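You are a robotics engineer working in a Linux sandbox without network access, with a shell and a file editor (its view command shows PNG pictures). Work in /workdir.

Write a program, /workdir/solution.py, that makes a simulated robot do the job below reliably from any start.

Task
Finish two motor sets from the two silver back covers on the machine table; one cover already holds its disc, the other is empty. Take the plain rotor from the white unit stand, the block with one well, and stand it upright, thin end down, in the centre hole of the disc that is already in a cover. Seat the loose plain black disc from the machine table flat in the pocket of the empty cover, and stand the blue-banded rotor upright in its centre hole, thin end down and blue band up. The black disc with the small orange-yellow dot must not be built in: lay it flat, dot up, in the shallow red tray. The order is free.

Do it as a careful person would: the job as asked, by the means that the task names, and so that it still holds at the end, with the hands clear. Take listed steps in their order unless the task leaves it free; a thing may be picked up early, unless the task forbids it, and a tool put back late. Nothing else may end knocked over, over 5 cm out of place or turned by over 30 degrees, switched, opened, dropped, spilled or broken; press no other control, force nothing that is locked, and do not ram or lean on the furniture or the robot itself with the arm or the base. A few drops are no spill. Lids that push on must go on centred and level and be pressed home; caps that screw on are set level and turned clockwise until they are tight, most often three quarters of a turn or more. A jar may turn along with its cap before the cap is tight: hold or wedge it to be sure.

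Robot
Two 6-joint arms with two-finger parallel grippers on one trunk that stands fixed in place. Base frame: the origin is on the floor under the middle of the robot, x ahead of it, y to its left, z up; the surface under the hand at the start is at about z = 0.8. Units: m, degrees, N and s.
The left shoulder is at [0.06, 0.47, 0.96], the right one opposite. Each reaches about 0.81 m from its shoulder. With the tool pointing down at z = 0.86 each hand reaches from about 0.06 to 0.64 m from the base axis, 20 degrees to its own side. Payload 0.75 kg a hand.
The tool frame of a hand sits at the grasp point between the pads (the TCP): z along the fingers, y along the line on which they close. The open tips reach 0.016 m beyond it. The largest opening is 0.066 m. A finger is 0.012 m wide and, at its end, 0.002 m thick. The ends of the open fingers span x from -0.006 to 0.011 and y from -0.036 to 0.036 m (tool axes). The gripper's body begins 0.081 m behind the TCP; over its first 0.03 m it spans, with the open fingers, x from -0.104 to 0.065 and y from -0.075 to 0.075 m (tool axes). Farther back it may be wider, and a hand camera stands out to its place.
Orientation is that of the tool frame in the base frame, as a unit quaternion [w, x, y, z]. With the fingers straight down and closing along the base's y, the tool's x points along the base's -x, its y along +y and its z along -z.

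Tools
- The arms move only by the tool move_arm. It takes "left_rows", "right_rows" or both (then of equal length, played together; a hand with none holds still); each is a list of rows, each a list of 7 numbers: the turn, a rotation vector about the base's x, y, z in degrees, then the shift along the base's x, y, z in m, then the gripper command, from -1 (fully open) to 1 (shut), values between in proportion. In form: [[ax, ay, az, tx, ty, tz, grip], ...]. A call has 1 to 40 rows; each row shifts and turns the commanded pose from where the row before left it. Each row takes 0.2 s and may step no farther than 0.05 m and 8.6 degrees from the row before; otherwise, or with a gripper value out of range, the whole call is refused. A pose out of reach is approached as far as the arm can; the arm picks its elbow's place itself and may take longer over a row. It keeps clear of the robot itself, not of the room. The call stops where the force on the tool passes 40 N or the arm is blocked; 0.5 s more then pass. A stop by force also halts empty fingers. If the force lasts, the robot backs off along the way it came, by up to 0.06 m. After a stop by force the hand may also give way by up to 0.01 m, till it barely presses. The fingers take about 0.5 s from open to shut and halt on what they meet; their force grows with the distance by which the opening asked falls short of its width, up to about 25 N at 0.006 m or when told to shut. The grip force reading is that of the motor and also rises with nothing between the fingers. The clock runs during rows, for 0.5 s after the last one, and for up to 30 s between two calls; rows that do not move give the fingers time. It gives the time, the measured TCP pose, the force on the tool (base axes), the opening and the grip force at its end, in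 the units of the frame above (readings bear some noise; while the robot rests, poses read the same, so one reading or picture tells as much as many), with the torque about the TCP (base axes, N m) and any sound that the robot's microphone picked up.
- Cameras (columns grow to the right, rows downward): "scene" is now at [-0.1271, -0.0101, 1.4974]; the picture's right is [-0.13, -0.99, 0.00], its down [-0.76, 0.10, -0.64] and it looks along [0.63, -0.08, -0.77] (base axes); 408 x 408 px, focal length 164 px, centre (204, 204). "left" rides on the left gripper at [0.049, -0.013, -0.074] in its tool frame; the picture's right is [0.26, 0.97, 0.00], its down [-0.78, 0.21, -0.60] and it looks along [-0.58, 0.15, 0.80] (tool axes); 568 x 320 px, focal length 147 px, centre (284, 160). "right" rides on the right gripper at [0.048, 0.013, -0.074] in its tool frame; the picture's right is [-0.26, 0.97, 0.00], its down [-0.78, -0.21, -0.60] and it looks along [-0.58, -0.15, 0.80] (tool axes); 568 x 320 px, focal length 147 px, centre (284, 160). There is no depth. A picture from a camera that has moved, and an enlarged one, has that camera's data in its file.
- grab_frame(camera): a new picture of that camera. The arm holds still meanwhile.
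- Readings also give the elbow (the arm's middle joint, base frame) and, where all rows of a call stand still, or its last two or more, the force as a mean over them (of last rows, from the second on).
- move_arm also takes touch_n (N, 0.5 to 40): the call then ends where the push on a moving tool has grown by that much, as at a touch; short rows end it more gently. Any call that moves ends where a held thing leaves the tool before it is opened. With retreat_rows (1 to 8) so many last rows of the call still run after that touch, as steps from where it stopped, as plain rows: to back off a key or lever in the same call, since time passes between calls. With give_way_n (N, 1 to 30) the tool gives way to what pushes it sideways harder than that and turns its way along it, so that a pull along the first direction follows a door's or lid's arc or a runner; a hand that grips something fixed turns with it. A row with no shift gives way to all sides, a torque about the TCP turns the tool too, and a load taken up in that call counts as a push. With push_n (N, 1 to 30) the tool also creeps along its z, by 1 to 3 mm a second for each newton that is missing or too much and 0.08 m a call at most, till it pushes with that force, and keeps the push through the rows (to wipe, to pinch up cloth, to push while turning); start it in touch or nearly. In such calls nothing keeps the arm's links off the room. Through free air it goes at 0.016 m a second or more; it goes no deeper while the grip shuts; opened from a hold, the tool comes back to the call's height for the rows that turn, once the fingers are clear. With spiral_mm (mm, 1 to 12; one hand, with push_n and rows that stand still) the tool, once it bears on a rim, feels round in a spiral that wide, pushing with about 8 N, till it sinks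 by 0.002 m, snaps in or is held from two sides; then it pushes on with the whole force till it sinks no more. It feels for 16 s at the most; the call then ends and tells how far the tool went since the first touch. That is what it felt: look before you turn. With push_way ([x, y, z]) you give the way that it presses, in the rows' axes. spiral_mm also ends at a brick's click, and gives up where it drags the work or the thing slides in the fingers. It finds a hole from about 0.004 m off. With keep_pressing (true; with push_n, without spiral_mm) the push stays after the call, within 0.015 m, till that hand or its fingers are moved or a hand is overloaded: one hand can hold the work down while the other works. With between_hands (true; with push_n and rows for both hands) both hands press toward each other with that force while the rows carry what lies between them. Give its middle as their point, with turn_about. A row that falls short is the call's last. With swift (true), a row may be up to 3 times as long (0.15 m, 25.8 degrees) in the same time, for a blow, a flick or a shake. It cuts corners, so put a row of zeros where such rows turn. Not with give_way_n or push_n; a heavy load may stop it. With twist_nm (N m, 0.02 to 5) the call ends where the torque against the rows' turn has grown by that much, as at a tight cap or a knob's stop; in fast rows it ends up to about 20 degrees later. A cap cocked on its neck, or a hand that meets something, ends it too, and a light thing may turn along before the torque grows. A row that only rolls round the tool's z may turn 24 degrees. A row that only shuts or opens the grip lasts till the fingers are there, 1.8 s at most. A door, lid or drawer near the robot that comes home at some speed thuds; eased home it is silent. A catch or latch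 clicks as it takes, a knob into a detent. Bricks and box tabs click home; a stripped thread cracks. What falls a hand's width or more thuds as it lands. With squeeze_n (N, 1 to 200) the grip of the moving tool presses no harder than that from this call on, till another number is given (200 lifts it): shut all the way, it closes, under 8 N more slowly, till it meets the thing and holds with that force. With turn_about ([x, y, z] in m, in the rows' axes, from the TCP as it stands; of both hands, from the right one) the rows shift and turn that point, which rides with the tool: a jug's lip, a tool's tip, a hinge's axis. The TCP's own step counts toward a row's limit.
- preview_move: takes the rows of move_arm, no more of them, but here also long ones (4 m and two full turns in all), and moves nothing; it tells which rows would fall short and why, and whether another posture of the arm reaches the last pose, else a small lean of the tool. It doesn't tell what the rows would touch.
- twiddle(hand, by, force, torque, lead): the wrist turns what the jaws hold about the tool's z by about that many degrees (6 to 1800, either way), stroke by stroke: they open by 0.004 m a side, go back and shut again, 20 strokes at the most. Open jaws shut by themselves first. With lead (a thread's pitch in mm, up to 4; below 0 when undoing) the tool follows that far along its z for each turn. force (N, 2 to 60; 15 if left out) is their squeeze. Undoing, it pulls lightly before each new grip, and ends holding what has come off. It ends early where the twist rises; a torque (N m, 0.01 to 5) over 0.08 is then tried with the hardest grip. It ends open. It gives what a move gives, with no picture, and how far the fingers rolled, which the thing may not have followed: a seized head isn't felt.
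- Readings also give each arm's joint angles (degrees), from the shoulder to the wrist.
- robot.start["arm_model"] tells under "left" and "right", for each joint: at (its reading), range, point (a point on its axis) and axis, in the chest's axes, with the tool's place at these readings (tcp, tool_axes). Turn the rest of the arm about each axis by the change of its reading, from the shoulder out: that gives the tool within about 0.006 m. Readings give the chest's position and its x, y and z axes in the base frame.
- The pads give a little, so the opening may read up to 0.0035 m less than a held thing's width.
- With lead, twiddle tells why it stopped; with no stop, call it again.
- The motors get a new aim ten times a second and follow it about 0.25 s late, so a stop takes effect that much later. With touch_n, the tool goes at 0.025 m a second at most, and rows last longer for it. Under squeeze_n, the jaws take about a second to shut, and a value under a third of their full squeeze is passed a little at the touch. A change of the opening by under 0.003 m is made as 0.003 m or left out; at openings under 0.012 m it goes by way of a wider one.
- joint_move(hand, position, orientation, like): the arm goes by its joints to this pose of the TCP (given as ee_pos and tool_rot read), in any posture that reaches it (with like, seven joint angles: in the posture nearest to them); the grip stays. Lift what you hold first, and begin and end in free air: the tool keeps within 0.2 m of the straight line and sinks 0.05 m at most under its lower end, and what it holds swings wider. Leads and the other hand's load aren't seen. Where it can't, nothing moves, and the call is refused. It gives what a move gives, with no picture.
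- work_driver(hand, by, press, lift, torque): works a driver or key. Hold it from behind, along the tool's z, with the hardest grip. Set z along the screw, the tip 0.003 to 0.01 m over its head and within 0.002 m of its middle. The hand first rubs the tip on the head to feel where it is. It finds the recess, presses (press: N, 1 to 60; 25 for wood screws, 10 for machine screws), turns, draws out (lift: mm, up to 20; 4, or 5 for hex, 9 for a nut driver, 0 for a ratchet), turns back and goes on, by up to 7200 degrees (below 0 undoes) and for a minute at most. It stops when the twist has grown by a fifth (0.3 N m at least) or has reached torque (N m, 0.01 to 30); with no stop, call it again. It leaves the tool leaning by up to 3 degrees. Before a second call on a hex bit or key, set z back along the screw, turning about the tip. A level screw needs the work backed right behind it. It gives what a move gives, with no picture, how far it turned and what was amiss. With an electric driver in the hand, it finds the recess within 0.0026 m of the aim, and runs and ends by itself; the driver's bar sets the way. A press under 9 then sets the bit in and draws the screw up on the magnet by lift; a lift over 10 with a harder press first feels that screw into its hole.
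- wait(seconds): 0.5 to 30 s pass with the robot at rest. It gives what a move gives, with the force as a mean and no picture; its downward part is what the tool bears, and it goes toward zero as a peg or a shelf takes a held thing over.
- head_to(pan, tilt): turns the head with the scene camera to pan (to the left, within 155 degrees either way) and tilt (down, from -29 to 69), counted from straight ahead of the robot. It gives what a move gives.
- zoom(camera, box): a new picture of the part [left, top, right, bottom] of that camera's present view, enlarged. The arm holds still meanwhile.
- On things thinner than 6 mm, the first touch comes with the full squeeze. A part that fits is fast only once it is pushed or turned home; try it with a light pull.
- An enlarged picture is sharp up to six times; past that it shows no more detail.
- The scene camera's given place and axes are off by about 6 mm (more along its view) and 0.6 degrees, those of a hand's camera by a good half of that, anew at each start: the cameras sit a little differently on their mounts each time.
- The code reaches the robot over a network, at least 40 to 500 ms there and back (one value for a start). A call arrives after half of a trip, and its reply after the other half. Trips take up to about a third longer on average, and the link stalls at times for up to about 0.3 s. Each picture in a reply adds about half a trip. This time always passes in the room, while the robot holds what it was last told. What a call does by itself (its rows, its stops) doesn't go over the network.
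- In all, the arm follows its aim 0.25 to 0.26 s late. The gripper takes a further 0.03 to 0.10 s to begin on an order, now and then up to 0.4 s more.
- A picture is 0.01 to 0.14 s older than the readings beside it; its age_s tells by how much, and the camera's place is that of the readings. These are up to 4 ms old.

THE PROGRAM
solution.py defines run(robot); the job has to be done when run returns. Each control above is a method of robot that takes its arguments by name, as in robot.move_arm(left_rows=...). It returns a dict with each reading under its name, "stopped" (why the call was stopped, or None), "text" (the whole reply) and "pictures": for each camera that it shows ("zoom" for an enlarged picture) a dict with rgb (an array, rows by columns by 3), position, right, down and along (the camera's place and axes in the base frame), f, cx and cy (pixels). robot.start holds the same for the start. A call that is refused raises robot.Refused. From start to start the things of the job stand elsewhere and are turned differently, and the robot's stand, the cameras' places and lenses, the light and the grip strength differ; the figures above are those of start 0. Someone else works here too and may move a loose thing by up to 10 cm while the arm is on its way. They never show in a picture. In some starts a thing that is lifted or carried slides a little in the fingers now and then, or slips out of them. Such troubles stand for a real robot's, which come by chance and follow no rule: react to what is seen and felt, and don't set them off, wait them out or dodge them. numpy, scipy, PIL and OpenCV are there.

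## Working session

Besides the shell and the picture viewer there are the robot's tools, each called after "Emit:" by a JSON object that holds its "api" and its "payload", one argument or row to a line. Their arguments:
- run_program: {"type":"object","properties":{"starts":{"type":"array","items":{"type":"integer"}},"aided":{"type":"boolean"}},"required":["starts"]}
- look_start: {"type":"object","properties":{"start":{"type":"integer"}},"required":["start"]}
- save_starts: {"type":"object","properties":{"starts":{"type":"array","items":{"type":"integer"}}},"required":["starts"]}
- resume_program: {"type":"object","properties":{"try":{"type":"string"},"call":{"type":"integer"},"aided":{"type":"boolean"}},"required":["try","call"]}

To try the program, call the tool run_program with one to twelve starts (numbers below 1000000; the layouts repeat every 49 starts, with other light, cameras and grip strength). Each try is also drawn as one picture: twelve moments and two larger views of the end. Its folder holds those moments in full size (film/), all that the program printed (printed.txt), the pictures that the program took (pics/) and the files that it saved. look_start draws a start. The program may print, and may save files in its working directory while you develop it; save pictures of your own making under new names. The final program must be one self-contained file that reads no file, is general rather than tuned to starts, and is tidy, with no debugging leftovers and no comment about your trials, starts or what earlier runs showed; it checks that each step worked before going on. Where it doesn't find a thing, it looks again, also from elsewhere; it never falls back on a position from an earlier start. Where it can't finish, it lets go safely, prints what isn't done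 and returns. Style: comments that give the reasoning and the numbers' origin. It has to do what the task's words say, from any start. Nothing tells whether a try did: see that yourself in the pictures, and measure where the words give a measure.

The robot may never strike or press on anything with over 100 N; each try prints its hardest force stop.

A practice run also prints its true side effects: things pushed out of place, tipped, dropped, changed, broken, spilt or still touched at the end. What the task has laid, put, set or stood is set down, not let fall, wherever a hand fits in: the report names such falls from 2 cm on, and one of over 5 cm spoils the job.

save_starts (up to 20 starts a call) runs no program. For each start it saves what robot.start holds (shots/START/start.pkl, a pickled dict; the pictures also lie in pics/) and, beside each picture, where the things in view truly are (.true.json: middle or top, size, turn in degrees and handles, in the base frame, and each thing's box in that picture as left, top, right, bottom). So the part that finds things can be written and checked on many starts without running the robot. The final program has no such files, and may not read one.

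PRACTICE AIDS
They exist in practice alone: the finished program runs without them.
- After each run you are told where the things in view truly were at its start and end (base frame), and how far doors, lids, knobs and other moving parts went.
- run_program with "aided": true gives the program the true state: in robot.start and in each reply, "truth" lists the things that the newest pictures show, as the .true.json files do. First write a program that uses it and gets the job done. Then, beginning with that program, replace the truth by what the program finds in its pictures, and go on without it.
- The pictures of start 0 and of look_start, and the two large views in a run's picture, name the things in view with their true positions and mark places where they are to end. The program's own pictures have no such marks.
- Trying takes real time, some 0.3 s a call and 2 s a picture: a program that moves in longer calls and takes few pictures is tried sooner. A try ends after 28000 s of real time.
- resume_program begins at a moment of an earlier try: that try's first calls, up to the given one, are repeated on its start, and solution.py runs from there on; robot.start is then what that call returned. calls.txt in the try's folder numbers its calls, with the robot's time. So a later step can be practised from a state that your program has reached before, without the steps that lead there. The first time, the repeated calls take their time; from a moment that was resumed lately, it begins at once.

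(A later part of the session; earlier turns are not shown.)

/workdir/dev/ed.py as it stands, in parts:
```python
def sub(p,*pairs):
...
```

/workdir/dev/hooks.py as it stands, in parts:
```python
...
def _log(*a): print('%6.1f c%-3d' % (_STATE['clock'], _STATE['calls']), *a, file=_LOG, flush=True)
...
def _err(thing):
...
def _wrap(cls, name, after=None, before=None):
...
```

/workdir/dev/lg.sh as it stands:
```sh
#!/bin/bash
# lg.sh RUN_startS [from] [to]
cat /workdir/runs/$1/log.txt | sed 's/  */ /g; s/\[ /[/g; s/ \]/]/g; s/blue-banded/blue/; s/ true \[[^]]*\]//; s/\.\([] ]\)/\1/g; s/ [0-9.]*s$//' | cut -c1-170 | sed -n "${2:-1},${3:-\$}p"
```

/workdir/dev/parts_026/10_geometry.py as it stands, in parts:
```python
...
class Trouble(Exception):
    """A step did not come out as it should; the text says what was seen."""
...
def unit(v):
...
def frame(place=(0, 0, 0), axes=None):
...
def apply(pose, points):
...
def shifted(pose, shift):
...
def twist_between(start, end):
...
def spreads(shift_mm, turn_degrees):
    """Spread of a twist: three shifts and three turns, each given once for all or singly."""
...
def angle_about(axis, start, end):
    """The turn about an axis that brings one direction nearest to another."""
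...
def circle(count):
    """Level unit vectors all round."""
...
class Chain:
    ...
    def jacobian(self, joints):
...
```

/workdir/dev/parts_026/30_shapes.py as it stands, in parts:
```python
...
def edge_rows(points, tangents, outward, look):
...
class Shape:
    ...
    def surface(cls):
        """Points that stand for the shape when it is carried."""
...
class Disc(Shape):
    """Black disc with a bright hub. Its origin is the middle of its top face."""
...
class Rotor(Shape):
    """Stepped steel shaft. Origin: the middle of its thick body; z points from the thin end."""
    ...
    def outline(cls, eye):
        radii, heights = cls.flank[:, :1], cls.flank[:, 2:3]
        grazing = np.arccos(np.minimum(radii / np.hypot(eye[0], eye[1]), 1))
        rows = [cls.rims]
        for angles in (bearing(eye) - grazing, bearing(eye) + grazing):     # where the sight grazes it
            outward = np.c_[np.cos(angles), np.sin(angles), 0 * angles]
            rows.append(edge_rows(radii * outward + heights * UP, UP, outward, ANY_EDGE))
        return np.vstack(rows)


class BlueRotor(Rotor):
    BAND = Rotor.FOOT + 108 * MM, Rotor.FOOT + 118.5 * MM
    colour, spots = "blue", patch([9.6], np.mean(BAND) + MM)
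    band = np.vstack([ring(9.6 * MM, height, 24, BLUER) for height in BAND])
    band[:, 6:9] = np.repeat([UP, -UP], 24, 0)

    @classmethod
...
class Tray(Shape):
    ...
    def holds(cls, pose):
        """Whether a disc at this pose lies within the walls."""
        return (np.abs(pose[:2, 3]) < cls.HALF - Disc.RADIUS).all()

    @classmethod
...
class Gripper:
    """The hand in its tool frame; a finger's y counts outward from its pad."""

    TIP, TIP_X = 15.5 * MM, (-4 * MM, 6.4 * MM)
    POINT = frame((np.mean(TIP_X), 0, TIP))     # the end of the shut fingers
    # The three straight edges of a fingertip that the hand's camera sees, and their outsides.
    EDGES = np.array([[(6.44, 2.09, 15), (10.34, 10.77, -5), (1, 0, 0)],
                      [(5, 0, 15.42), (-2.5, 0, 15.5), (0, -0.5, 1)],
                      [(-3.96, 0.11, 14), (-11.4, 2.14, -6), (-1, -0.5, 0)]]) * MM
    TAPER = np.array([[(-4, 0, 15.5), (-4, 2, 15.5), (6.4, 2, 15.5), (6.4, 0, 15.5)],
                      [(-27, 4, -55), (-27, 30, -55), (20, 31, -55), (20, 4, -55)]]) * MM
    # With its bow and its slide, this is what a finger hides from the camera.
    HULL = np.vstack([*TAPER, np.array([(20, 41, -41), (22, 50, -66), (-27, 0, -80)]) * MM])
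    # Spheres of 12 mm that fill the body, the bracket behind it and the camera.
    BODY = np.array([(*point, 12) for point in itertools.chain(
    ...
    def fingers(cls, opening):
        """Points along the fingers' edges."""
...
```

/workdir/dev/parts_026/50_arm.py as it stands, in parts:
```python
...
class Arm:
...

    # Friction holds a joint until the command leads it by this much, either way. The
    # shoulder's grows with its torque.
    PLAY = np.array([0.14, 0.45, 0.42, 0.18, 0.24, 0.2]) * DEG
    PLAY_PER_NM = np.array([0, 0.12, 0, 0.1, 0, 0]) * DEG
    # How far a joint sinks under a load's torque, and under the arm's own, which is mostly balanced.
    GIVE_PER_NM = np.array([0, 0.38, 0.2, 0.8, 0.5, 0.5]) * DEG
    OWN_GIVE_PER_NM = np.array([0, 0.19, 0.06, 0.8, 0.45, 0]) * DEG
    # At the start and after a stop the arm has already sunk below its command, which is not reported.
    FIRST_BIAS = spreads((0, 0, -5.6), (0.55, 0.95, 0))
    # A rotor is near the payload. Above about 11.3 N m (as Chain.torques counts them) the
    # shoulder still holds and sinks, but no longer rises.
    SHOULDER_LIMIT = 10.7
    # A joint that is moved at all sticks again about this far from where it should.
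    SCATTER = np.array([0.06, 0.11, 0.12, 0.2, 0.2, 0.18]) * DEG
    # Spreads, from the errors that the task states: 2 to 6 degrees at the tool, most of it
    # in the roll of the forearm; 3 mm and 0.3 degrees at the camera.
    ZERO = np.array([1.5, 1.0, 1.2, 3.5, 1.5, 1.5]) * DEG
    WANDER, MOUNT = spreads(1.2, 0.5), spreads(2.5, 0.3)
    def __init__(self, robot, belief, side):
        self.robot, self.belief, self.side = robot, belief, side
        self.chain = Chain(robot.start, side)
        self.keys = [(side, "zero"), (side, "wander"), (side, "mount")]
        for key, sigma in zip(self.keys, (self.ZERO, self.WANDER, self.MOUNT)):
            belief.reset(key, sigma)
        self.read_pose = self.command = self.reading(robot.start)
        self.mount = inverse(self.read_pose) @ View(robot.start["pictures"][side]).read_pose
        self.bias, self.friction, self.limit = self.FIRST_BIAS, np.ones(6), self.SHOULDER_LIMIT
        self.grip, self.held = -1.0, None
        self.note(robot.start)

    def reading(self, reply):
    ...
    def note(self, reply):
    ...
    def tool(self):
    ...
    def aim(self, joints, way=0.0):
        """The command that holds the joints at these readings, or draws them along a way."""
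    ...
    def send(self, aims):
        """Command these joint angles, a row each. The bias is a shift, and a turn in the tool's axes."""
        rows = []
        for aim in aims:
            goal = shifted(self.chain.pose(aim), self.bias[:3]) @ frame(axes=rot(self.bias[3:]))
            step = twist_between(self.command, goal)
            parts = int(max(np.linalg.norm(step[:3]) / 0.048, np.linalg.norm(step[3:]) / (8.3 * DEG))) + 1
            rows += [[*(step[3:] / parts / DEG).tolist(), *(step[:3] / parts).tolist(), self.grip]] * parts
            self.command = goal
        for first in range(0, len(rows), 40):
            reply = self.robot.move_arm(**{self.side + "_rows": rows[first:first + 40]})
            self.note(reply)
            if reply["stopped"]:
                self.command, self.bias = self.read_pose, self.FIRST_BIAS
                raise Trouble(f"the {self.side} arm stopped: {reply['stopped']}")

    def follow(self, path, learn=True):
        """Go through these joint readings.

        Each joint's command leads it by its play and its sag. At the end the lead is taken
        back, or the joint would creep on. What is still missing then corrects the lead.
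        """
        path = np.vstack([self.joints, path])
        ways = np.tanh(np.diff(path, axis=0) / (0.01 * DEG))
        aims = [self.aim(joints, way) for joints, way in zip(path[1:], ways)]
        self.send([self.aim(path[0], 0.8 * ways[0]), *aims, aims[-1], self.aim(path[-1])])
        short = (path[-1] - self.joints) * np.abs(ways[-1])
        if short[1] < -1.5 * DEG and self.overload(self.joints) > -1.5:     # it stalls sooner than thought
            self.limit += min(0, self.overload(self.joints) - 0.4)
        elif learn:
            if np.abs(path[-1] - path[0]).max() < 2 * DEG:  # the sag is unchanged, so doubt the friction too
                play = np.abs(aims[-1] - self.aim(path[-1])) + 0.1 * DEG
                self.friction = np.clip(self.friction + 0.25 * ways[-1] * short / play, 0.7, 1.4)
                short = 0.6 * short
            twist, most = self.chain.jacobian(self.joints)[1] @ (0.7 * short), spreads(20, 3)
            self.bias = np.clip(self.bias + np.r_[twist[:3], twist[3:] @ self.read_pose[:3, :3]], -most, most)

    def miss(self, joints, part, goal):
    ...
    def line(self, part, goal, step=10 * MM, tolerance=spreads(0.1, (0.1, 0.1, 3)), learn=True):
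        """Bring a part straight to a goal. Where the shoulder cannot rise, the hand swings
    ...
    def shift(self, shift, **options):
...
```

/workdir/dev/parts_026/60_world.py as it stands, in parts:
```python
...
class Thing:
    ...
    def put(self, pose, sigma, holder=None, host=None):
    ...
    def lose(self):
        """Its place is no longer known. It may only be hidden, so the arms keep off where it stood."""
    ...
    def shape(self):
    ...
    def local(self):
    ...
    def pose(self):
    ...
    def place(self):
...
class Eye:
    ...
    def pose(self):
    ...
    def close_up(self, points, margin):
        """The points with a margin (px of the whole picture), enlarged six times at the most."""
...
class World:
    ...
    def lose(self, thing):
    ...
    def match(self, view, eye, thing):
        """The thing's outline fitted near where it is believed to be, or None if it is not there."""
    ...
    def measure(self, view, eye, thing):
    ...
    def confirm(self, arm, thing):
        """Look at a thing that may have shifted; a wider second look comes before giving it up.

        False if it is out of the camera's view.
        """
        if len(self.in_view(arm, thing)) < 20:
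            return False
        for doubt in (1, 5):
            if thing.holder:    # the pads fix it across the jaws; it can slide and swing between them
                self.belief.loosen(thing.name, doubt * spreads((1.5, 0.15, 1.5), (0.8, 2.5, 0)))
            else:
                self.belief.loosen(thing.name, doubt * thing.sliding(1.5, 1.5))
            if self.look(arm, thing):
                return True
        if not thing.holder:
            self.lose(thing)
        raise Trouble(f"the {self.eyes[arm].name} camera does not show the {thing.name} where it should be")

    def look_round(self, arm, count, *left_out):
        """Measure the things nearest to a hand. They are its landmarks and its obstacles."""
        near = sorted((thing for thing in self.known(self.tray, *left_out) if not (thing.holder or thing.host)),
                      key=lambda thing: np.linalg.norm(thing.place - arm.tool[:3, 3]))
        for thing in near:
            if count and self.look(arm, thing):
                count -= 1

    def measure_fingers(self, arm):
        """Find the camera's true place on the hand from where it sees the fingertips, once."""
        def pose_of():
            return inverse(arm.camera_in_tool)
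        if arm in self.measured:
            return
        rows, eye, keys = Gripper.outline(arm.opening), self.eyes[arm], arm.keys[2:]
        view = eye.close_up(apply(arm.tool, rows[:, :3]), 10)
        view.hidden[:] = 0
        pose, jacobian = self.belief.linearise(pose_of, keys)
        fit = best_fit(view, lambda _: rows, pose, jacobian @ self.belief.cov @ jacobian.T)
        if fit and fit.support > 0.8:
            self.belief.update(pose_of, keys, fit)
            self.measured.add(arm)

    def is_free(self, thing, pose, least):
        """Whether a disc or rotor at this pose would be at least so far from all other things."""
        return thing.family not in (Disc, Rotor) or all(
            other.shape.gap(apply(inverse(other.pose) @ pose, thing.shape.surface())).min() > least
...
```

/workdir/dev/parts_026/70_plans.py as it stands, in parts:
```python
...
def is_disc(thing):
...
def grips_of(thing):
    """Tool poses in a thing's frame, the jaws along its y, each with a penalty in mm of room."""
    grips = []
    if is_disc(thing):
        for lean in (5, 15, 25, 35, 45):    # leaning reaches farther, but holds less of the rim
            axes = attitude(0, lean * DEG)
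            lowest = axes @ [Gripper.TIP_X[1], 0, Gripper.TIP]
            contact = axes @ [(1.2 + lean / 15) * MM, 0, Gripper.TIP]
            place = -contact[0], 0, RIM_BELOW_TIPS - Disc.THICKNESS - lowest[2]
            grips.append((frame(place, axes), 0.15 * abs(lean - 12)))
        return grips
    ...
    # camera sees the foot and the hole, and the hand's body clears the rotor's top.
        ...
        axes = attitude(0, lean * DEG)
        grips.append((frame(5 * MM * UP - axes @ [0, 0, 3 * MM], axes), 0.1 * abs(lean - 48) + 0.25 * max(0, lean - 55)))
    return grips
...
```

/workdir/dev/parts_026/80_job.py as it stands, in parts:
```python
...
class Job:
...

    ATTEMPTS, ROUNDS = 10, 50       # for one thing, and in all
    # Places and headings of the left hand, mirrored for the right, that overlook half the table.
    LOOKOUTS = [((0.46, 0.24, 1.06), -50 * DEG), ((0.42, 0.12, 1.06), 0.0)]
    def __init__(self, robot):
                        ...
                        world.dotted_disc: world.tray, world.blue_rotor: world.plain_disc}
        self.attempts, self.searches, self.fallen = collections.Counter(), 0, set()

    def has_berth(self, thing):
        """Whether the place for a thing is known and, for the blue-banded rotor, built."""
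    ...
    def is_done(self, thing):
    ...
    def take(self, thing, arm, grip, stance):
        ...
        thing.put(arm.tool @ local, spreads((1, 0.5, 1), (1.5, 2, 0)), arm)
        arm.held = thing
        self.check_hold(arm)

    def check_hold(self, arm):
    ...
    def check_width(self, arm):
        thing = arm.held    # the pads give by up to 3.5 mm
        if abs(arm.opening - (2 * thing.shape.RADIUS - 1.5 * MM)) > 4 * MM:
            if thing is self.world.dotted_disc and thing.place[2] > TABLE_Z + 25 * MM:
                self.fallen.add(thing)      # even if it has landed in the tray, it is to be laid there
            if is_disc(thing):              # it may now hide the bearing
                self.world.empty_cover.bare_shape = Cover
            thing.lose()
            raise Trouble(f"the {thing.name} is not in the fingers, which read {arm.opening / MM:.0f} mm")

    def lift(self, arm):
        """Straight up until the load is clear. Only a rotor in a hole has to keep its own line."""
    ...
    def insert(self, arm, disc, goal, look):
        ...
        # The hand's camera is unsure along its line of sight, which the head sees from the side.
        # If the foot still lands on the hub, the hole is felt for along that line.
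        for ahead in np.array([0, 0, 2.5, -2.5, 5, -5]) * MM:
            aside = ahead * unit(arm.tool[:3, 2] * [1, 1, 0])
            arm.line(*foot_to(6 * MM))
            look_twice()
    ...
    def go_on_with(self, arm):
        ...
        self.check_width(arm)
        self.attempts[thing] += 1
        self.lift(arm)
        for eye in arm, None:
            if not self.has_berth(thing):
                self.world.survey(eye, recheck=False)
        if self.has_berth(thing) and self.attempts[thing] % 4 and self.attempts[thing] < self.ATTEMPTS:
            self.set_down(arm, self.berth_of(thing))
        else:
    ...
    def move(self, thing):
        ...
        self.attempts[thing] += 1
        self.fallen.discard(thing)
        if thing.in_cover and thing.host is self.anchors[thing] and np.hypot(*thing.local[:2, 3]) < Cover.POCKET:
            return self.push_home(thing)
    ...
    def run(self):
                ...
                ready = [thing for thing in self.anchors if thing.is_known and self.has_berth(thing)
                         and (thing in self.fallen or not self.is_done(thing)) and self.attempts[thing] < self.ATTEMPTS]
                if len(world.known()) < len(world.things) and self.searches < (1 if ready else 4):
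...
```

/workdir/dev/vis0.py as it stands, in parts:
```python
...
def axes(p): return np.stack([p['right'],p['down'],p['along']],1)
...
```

```bash
cd /workdir/dev; python3 - <<'EOF'
from ed import sub
sub('parts/50_arm.py',
("""    # At the start and after a stop the arm has already sunk below its command, which is not reported.
    FIRST_BIAS = spreads((0, 0, -5.6), (0.55, 0.95, 0))
""", ""),
("""        self.read_pose = self.command = self.reading(robot.start)
""", """        self.read_pose = self.reading(robot.start)
"""),
("""        self.bias, self.friction, self.limit = self.FIRST_BIAS, np.ones(6), self.SHOULDER_LIMIT
        self.grip, self.held = -1.0, None
        self.note(robot.start)
""", """        self.friction, self.limit = np.ones(6), self.SHOULDER_LIMIT
        self.grip, self.held, self.held_width = -1.0, None, 0.0
        self.note(robot.start)
        self.take_over()

    def take_over(self):
        \"\"\"At the start and after a stop the command counts from the measured pose, though the arm
        has already sunk: by about 0.7 of its sag, as friction bears the rest.\"\"\"
        sag = twist_between(self.read_pose, self.chain.pose(self.aim(self.joints)))
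        self.command, self.bias = self.read_pose, -0.7 * self.as_bias(sag)

    def as_bias(self, twist):
        \"\"\"The bias of the command is a shift, and a turn in the tool's own axes.\"\"\"
        return np.r_[twist[:3], twist[3:] @ self.read_pose[:3, :3]]
"""),
("""        \"\"\"Command these joint angles, a row each. The bias is a shift, and a turn in the tool's axes.\"\"\"
""", """        \"\"\"Command these joint angles, a row each.\"\"\"
"""),
("""                self.command, self.bias = self.read_pose, self.FIRST_BIAS
""", """                self.take_over()
"""),
("""            twist, most = self.chain.jacobian(self.joints)[1] @ (0.7 * short), spreads(20, 3)
            self.bias = np.clip(self.bias + np.r_[twist[:3], twist[3:] @ self.read_pose[:3, :3]], -most, most)
""", """            self.bias = self.bias + self.as_bias(self.chain.jacobian(self.joints)[1] @ (0.7 * short))
            self.bias = np.clip(self.bias, -spreads((25, 25, 45), 6), spreads(25, 6))
"""))
sub('parts/30_shapes.py',
("""            rows.append(edge_rows(radii * outward + heights * UP, UP, outward, ANY_EDGE))
        return np.vstack(rows)
""", """            rows.append(edge_rows(radii * outward + heights * UP, UP, outward, ANY_EDGE))
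        return np.vstack(rows)

    @classmethod
    def heights_for(cls, width):
        \"\"\"Heights on the axis, about 12 mm apart, at which the rotor is nearest to this width.\"\"\"
        misses = np.abs(2 * cls.cylinders[:, 2] - width)
        return [height for bottom, top, _ in cls.cylinders[misses < misses.min() + 3.5 * MM]
                for height in np.arange(bottom + 4 * MM, top, 12 * MM)]
"""),
("""        \"\"\"Whether a disc at this pose lies within the walls.\"\"\"
        return (np.abs(pose[:2, 3]) < cls.HALF - Disc.RADIUS).all()
""", """        \"\"\"Whether a disc at this pose is in the tray. Beside it, it would be far farther out.\"\"\"
        return (np.abs(pose[:2, 3]) < cls.HALF - Disc.RADIUS / 2).all() and pose[2, 3] < cls.TOP
"""))
sub('parts/60_world.py',
("""        if not thing.holder:
            self.lose(thing)
        raise Trouble(f"the {self.eyes[arm].name} camera does not show the {thing.name} where it should be")
""", """        if not thing.holder:
            self.lose(thing)
        elif thing.family is Rotor:
            self.find_in_hand(arm)
        raise Trouble(f"the {self.eyes[arm].name} camera does not show the {thing.name} where it should be")

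    def find_in_hand(self, arm):
        \"\"\"Search with both cameras for a rotor that has slid or swung far in the fingers.

        The opening tells which of its steps they hold. It has swung toward hanging, or its foot
        has dragged. If no camera shows it, the least change is supposed.
        \"\"\"
        rotor, before, sigma = arm.held, arm.held.pose, spreads((5, 0.5, 5), (1.5, 6, 0))
        hanging = angle_about([0, 1, 0], rotor.local[:3, 2], arm.tool[2, :3])
        swings = np.arange(min(0, hanging) // (15 * DEG) - 1, max(0, hanging) // (15 * DEG) + 3) * 15 * DEG
        guesses = sorted((arm.tool @ frame(Gripper.PAD, rot([0, swing, 0]) @ rotor.local[:3, :3]) @ frame(-height * UP)
                          for swing in swings for height in Rotor.heights_for(arm.opening)),
                         key=lambda guess: np.linalg.norm((guess - before) @ Rotor.foot[:, 3]))
        points = np.vstack([apply(guess, Rotor.surface()) for guess in guesses])
        views = [(eye.close_up(points, 3), eye) for eye in (self.eyes[None], self.eyes[arm])]

        def support(guess):
            rotor.put(guess, sigma, arm)
            return sum(fit.support - 0.01 * fit.surprise ** 2 for view in views if (fit := self.match(*view, rotor)))

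        rotor.put(max(guesses, key=support), sigma, arm)
        arm.held_width = arm.opening
        for view in views:
            self.measure(*view, rotor)
"""))
sub('parts/30_shapes.py',
("""    POINT = frame((np.mean(TIP_X), 0, TIP))     # the end of the shut fingers
""", """    POINT = frame((np.mean(TIP_X), 0, TIP))     # the end of the shut fingers
    PAD = 3 * MM * UP                           # where a rotor's axis passes between them
"""))
sub('parts/70_plans.py',
("frame(5 * MM * UP - axes @ [0, 0, 3 * MM], axes)", "frame(5 * MM * UP - axes @ Gripper.PAD, axes)"))
sub('parts/80_job.py',
("""    ATTEMPTS, ROUNDS = 10, 50       # for one thing, and in all
""", """    ATTEMPTS, RETRIES, ROUNDS = 8, 5, 70    # grips on one thing, tries with one grip, steps in all
"""),
("""        self.attempts, self.searches, self.fallen = collections.Counter(), 0, set()
""", """        self.attempts, self.retries, self.searches = collections.Counter(), 0, 0
        self.relays = collections.Counter()     # tries left to take up a thing that fell into its berth
"""),
("""        arm.held = thing
        self.check_hold(arm)
""", """        arm.held, arm.held_width, self.retries = thing, 2 * thing.shape.RADIUS - 1.5 * MM, 0
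        self.check_hold(arm)
        self.relays[thing] = 0
"""),
("""        thing = arm.held    # the pads give by up to 3.5 mm
        if abs(arm.opening - (2 * thing.shape.RADIUS - 1.5 * MM)) > 4 * MM:
            if thing is self.world.dotted_disc and thing.place[2] > TABLE_Z + 25 * MM:
                self.fallen.add(thing)      # even if it has landed in the tray, it is to be laid there
            if is_disc(thing):              # it may now hide the bearing
                self.world.empty_cover.bare_shape = Cover
            thing.lose()
            raise Trouble(f"the {thing.name} is not in the fingers, which read {arm.opening / MM:.0f} mm")
""", """        \"\"\"The pads give by up to 3.5 mm. A rotor that slides down is caught by its thin shaft.\"\"\"
        thing, reading = arm.held, f"the fingers, which read {arm.opening / MM:.0f} mm"
        if abs(arm.opening - arm.held_width) < 4 * MM:
            return
        if not is_disc(thing) and arm.opening > 8 * MM:
            self.world.find_in_hand(arm)
            raise Trouble(f"the {thing.name} has slid in {reading}")
        if thing is self.world.dotted_disc and thing.place[2] > TABLE_Z + 25 * MM:
            self.relays[thing] = 2      # even if it has landed in the tray, it is to be laid there
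        if is_disc(thing):              # it may now hide the bearing
            self.world.empty_cover.bare_shape = Cover
        thing.lose()
        raise Trouble(f"the {thing.name} is not in {reading}")
"""),
("""        # If the foot still lands on the hub, the hole is felt for along that line.
        for ahead in np.array([0, 0, 2.5, -2.5, 5, -5]) * MM:
            aside = ahead * unit(arm.tool[:3, 2] * [1, 1, 0])
""", """        # If the foot still lands on the hub, the hole is felt for all round; the foot's chamfer
        # finds it from 1.5 mm off.
        for aside in np.vstack([0 * UP, 0 * UP, 2.3 * MM * circle(6)[[0, 3, 1, 4, 2, 5]]]):
"""),
("""        self.attempts[thing] += 1
        self.lift(arm)
""", """        self.retries += 1
        self.lift(arm)
"""),
("""        if self.has_berth(thing) and self.attempts[thing] % 4 and self.attempts[thing] < self.ATTEMPTS:
""", """        if self.has_berth(thing) and self.retries < self.RETRIES:
"""),
("""        self.fallen.discard(thing)
""", """        self.relays[thing] -= 1
"""),
("""(thing in self.fallen or not self.is_done(thing))""", """(self.relays[thing] > 0 or not self.is_done(thing))"""))
EOF
cat >> hooks.py <<'EOF'
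_wrap(World, 'find_in_hand', lambda s, r, a: 'INHAND %s local %s %s' % (a.held.name, a.held.local[:3, 3] / MM, _err(a.held)))
EOF
cat build.sh; cat st.sh
```

```text
#!/bin/bash
cd /workdir/dev; if [ "$1" = final ]; then cat parts/*.py > ../solution.py; else cat parts/*.py hooks.py $1 > ../solution.py; fi; python3 -m py_compile ../solution.py
#!/bin/bash
# st.sh RUN : one line of events per start
for d in /workdir/runs/$1_start*; do r=$(basename $d); echo "$r: $(./lg.sh $r | awk '/TAKE/{printf " T:%s%s/%s%s", substr($4,1,1), substr($5,1,1), substr($6,1,1), $8} /SET/{printf " S"} / dip /{printf "."} /PUSH/{printf " PUSH"} /ASIDE/{printf " ASIDE"} /SEARCH/{printf " SEARCH"} /STOCK/{printf " |"} /MISSING/{printf " miss:%s",$4} /PRINT/{printf " !"} /Traceback/{printf " CRASH"}')"; done
```

```bash
cd /workdir/dev; python3 --version; cat > x_slide.py <<'EOF'
# provoke slides of the rotors
_done = set()
def _drop(arm):
    rows = [[0]*6 + [float(1 - 43 / 33)]] + [[0]*6 + [1.0]] * 4
    arm.note(arm.robot.move_arm(**{arm.side + '_rows': rows})); _log('DROPPED', arm.opening)
_lift = Job.lift
def _l(self, arm):
    if arm.held is self.world.plain_rotor and 'p' not in _done:
        _done.add('p'); arm.line(arm.held.local, shifted(arm.held.pose, (42 + 30 * (int(arm.robot.start['left_ee_pos'][0] * 1e4) % 2)) * MM * UP), 4 * MM); _drop(arm)
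    _lift(self, arm)
Job.lift = _l
_bo = Job.bring_over
def _b(self, arm, berth):
    g = _bo(self, arm, berth)
    if arm.held is self.world.blue_rotor and 'b' not in _done:
        _done.add('b'); arm.shift(np.array([-0.05, -0.04, 0.0])); _drop(arm); arm.shift(np.array([0.012, 0.012, 0.0]), learn=False)
    return g
Job.bring_over = _b
EOF
sed -i 's|/SEARCH/{printf " SEARCH"}|/SEARCH/{printf " SEARCH"} /INHAND/{printf " INHAND"}|' st.sh; ./build.sh x_slide.py
```

```text
Python 3.13.15
```

Emit:
{"api": "run_program", "payload": {
  "starts": [22,20,5],
  "aided": true
}}

```text
start 22: the program ran to its end; ended at 310 s after 189 calls; force stops 0; side effects: none; picture: runs/028_start22/film.png
truly, at the start (base frame, m): rotor middle [0.527, 0.065, 0.912], turned -90.0 degrees; inertia disc bore top [0.465, 0.23, 0.798], turned -102.0 degrees; inertia disc middle [0.366, -0.19, 0.804], turned -171.0 degrees; back cover pocket top [0.505, -0.141, 0.813], turned 81.0 degrees; blue banded rotor middle [0.505, -0.252, 0.82], turned -90.0 degrees; inertia disc bore top [0.366, -0.19, 0.785], turned 12.0 degrees; test disc middle [0.375, -0.034, 0.806], turned 27.0 degrees; red reject tray top [0.733, -0.23, 0.803], turned 61.0 degrees; back cover middle [0.505, -0.141, 0.812], turned 83.0 degrees; bench scale middle [0.46, -0.45, 0.809], turned -90.0 degrees; bench scale tare button middle [0.374, -0.505, 0.819], slid to -0.0 (shut 0.0, open 0.002); arbor press ram middle [0.71, -0.45, 1.123], slid to 0.0 (shut 0.0, open 0.039); top drawer middle [0.486, 0.626, 0.637], slid to 0.0 (shut 0.0, open 0.34); back button middle [0.622, 0.4, 0.839], slid to -0.0 (shut 0.0, open 0.004); red reject tray middle [0.733, -0.23, 0.815], turned 61.0 degrees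; arbor press lever middle [0.716, -0.495, 1.228], turned to -0.0 degrees (shut 0.0, open 90.0)
truly, at the end (base frame, m): rotor middle [0.464, 0.23, 0.88], turned -128.0 degrees; inertia disc bore top [0.465, 0.23, 0.798], turned -102.0 degrees; inertia disc middle [0.506, -0.14, 0.817], turned -169.0 degrees; back cover pocket top [0.507, -0.14, 0.813], turned 80.0 degrees; blue banded rotor middle [0.507, -0.139, 0.88], turned 68.0 degrees; inertia disc bore top [0.506, -0.14, 0.798], turned 14.0 degrees; test disc middle [0.7, -0.242, 0.81], turned 56.0 degrees; red reject tray top [0.731, -0.228, 0.803], turned 60.0 degrees; bench scale tare button middle [0.374, -0.505, 0.819], slid to -0.0 (shut 0.0, open 0.002); bench scale middle [0.46, -0.45, 0.809], turned -90.0 degrees; gauge measure button middle [0.395, -0.668, 0.842], slid to -0.0 (shut 0.0, open 0.004); inertia disc middle [0.465, 0.23, 0.817], turned -90.0 degrees; back cover middle [0.465, 0.23, 0.812], turned -90.0 degrees; back button middle [0.622, 0.4, 0.839], slid to -0.0 (shut 0.0, open 0.004); arbor press ram middle [0.71, -0.45, 1.123], slid to 0.0 (shut 0.0, open 0.039); back cover middle [0.507, -0.14, 0.812], turned 82.0 degrees
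truly, parts that move: bench scale tare button slides from 0 (shut) to 2 (open) mm: -0 at the start, -0 to -0 on the way, -0 at the end; arbor press ram slides from 0 (shut) to 39 (open) mm: 0 at the start, 0 to 0 on the way, 0 at the end; top drawer slides from 0 (shut) to 340 (open) mm: 0 at the start, 0 to 0 on the way, 0 at the end; back button slides from 0 (shut) to 4 (open) mm: -0 at the start, -0 to -0 on the way, -0 at the end; arbor press lever turns from 0 (shut) to 90 (open) degrees: -0 at the start, -0 to -0 on the way, -0 at the end; gauge measure button slides from 0 (shut) to 4 (open) mm: -0 at the start, -0 to -0 on the way, -0 at the end; gauge probe slides from 0 (shut) to 60 (open) mm: -0 at the start, -0 to -0 on the way, -0 at the end; index button slides from 0 (shut) to 4 (open) mm: -0 at the start, -0 to -0 on the way, -0 at the end
the plain rotor has slid in the fingers, which read 18 mm
the blue-banded rotor has slid in the fingers, which read 18 mm

start 20: the program ran to its end; ended at 324 s after 169 calls; force stops 4, the hardest at 40 N; side effects: none; picture: runs/028_start20/film.png
truly, at the start (base frame, m): rotor middle [0.477, 0.065, 0.912], turned -90.0 degrees; inertia disc bore top [0.415, 0.23, 0.798], turned -102.0 degrees; inertia disc middle [0.315, -0.074, 0.804], turned 95.0 degrees; back cover pocket top [0.477, -0.085, 0.813], turned -16.0 degrees; blue banded rotor middle [0.455, -0.253, 0.82], turned -90.0 degrees; inertia disc bore top [0.315, -0.074, 0.785], turned -82.0 degrees; test disc middle [0.361, 0.119, 0.806], turned -10.0 degrees; red reject tray top [0.701, -0.228, 0.803], turned 139.0 degrees; back cover middle [0.477, -0.085, 0.812], turned -14.0 degrees; white unit stand middle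 [0.477, 0.065, 0.834], turned -90.0 degrees; index button middle [0.572, 0.45, 0.839], slid to -0.0 (shut 0.0, open 0.004); bench scale middle [0.41, -0.45, 0.809], turned -90.0 degrees; top drawer middle [0.436, 0.626, 0.637], slid to 0.0 (shut 0.0, open 0.34); green rack middle [0.595, 0.01, 0.811], turned -90.0 degrees; back button middle [0.572, 0.4, 0.839], slid to -0.0 (shut 0.0, open 0.004); bench scale tare button middle [0.324, -0.505, 0.819], slid to -0.0 (shut 0.0, open 0.002)
truly, at the end (base frame, m): rotor middle [0.373, 0.072, 0.82], turned -162.0 degrees; inertia disc bore top [0.415, 0.23, 0.798], turned -102.0 degrees; inertia disc middle [0.475, -0.086, 0.817], turned -74.0 degrees; back cover pocket top [0.476, -0.085, 0.813], turned -16.0 degrees; blue banded rotor middle [0.455, -0.253, 0.82], turned -90.0 degrees; inertia disc bore top [0.475, -0.086, 0.798], turned 109.0 degrees; test disc middle [0.352, 0.143, 0.806], turned -10.0 degrees; back cover middle [0.476, -0.085, 0.812], turned -14.0 degrees; white unit stand middle [0.477, 0.064, 0.834], turned -90.0 degrees; green rack middle [0.595, 0.01, 0.811], turned -90.0 degrees; red reject tray middle [0.701, -0.228, 0.815], turned 139.0 degrees; index button middle [0.572, 0.45, 0.839], slid to -0.0 (shut 0.0, open 0.004); inertia disc middle [0.415, 0.23, 0.817], turned -90.0 degrees; red emergency stop middle [0.615, 0.195, 0.858], slid to 0.0 (shut 0.0, open 0.008); back cover middle [0.415, 0.23, 0.812], turned -90.0 degrees; press power switch middle [0.576, 0.25, 0.844], turned to 90.0 degrees (shut 0.0, open 90.0)
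truly, parts that move: index button slides from 0 (shut) to 4 (open) mm: -0 at the start, -0 to -0 on the way, -0 at the end; top drawer slides from 0 (shut) to 340 (open) mm: 0 at the start, 0 to 0 on the way, 0 at the end; back button slides from 0 (shut) to 4 (open) mm: -0 at the start, -0 to -0 on the way, -0 at the end; bench scale tare button slides from 0 (shut) to 2 (open) mm: -0 at the start, -0 to -0 on the way, -0 at the end; gauge measure button slides from 0 (shut) to 4 (open) mm: -0 at the start, -0 to -0 on the way, -0 at the end; gauge probe slides from 0 (shut) to 60 (open) mm: -0 at the start, -0 to -0 on the way, -0 at the end; arbor press ram slides from 0 (shut) to 39 (open) mm: 0 at the start, 0 to 0 on the way, 0 at the end; arbor press lever turns from 0 (shut) to 90 (open) degrees: -0 at the start, -0 to -0 on the way, -0 at the end
the plain disc down there
the right arm stopped: stopped in row 5 (right hand): the force on the tool passed its limit at 40 N (the readings are from after the stop); the commanded pose is now the measured one
the right arm stopped: stopped in row 4 (right hand): the force on the tool passed its limit at 40 N (the readings are from after the stop); the commanded pose is now the measured one
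the right arm stopped: stopped in row 4 (right hand): the force on the tool passed its limit at 40 N (the readings are from after the stop); the commanded pose is now the measured one
the right arm stopped: stopped in row 3 (right hand): the force on the tool passed its limit at 40 N (the readings are from after the stop); the commanded pose is now the measured one
the right arm does not reach
the right arm does not reach
the right arm does not reach
the right arm does not reach
the right arm does not reach
the right arm does not reach
the right arm does not reach
the right arm does not reach
the right arm does not reach
the right arm does not reach
the right arm does not reach
the right arm does not reach
the right arm does not reach
the right arm does not reach
the right arm does not reach
the right arm does not reach
the right arm does not reach
the right arm does not reach
the right arm does not reach
the right arm does not reach
the right arm does not reach
the right arm does not reach
the right arm does not reach
the right arm does not reach
the right arm does not reach
the right arm does not reach
the right arm does not reach
the right arm does not reach
the right arm does not reach
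the right arm does not reach
the right arm does not reach
the right arm does not reach
the right arm does not reach
the right arm does not reach
the right arm does not reach
the right arm does not reach
the right arm does not reach
the right arm does not reach
the right arm does not reach
the right arm does not reach
the right arm does not reach
the right arm does not reach
the right arm does not reach
the right arm does not reach
the right arm does not reach
the right arm does not reach
the right arm does not reach
the right arm does not reach
the right arm does not reach
the right arm does not reach
the right arm does not reach
the right arm does not reach
the right arm does not reach
Not done: the plain rotor is not seen in place in the built-in disc.
Not done: the dotted disc is not seen in place in the tray.
Not done: the blue-banded rotor is not seen in place in the plain disc.

start 5: the program ran to its end; ended at 289 s after 187 calls; force stops 0; side effects: none; picture: runs/028_start5/film.png
truly, at the start (base frame, m): rotor middle [0.527, 0.015, 0.912], turned -90.0 degrees; inertia disc bore top [0.465, 0.18, 0.798], turned -102.0 degrees; inertia disc middle [0.352, -0.256, 0.804], turned -44.0 degrees; back cover pocket top [0.52, -0.155, 0.813], turned 84.0 degrees; blue banded rotor middle [0.505, -0.302, 0.82], turned -90.0 degrees; inertia disc bore top [0.352, -0.256, 0.785], turned 139.0 degrees; test disc middle [0.419, -0.114, 0.806], turned -130.0 degrees; red reject tray top [0.72, -0.264, 0.803], turned 16.0 degrees; back cover middle [0.52, -0.155, 0.812], turned 86.0 degrees; top drawer middle [0.486, 0.576, 0.637], slid to 0.0 (shut 0.0, open 0.34); white unit stand middle [0.527, 0.015, 0.834], turned -90.0 degrees
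truly, at the end (base frame, m): rotor middle [0.466, 0.18, 0.88], turned -99.0 degrees; inertia disc bore top [0.466, 0.18, 0.798], turned -102.0 degrees; inertia disc middle [0.523, -0.153, 0.817], turned -43.0 degrees; back cover pocket top [0.523, -0.153, 0.813], turned 84.0 degrees; blue banded rotor middle [0.524, -0.152, 0.88], turned 69.0 degrees; inertia disc bore top [0.523, -0.153, 0.798], turned 140.0 degrees; test disc middle [0.697, -0.27, 0.81], turned -57.0 degrees; red reject tray top [0.72, -0.264, 0.803], turned 16.0 degrees; bench scale tare button middle [0.374, -0.555, 0.819], slid to -0.0 (shut 0.0, open 0.002); bench scale middle [0.46, -0.5, 0.809], turned -90.0 degrees; gauge measure button middle [0.395, -0.718, 0.842], slid to -0.0 (shut 0.0, open 0.004); inertia disc middle [0.466, 0.18, 0.817], turned -90.0 degrees; back cover middle [0.465, 0.18, 0.812], turned -90.0 degrees; arbor press ram middle [0.71, -0.5, 1.123], slid to 0.0 (shut 0.0, open 0.039); back cover middle [0.523, -0.153, 0.812], turned 86.0 degrees; press power switch middle [0.626, 0.2, 0.844], turned to 90.0 degrees (shut 0.0, open 90.0)
truly, parts that move: top drawer slides from 0 (shut) to 340 (open) mm: 0 at the start, 0 to 0 on the way, 0 at the end; gauge measure button slides from 0 (shut) to 4 (open) mm: -0 at the start, -0 to -0 on the way, -0 at the end; arbor press ram slides from 0 (shut) to 39 (open) mm: 0 at the start, 0 to 0 on the way, 0 at the end; arbor press lever turns from 0 (shut) to 90 (open) degrees: -0 at the start, -0 to -0 on the way, -0 at the end; bench scale tare button slides from 0 (shut) to 2 (open) mm: -0 at the start, -0 to -0 on the way, -0 at the end; press power switch turns from 0 (shut) to 90 (open) degrees: 90 at the start, 90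 to 90 on the way, 90 at the end; index button slides from 0 (shut) to 4 (open) mm: -0 at the start, -0 to -0 on the way, -0 at the end; back button slides from 0 (shut) to 4 (open) mm: -0 at the start, -0 to -0 on the way, -0 at the end
the plain rotor has slid in the fingers, which read 16 mm
the right camera does not show the blue-banded rotor where it should be
no camera shows the hole
```

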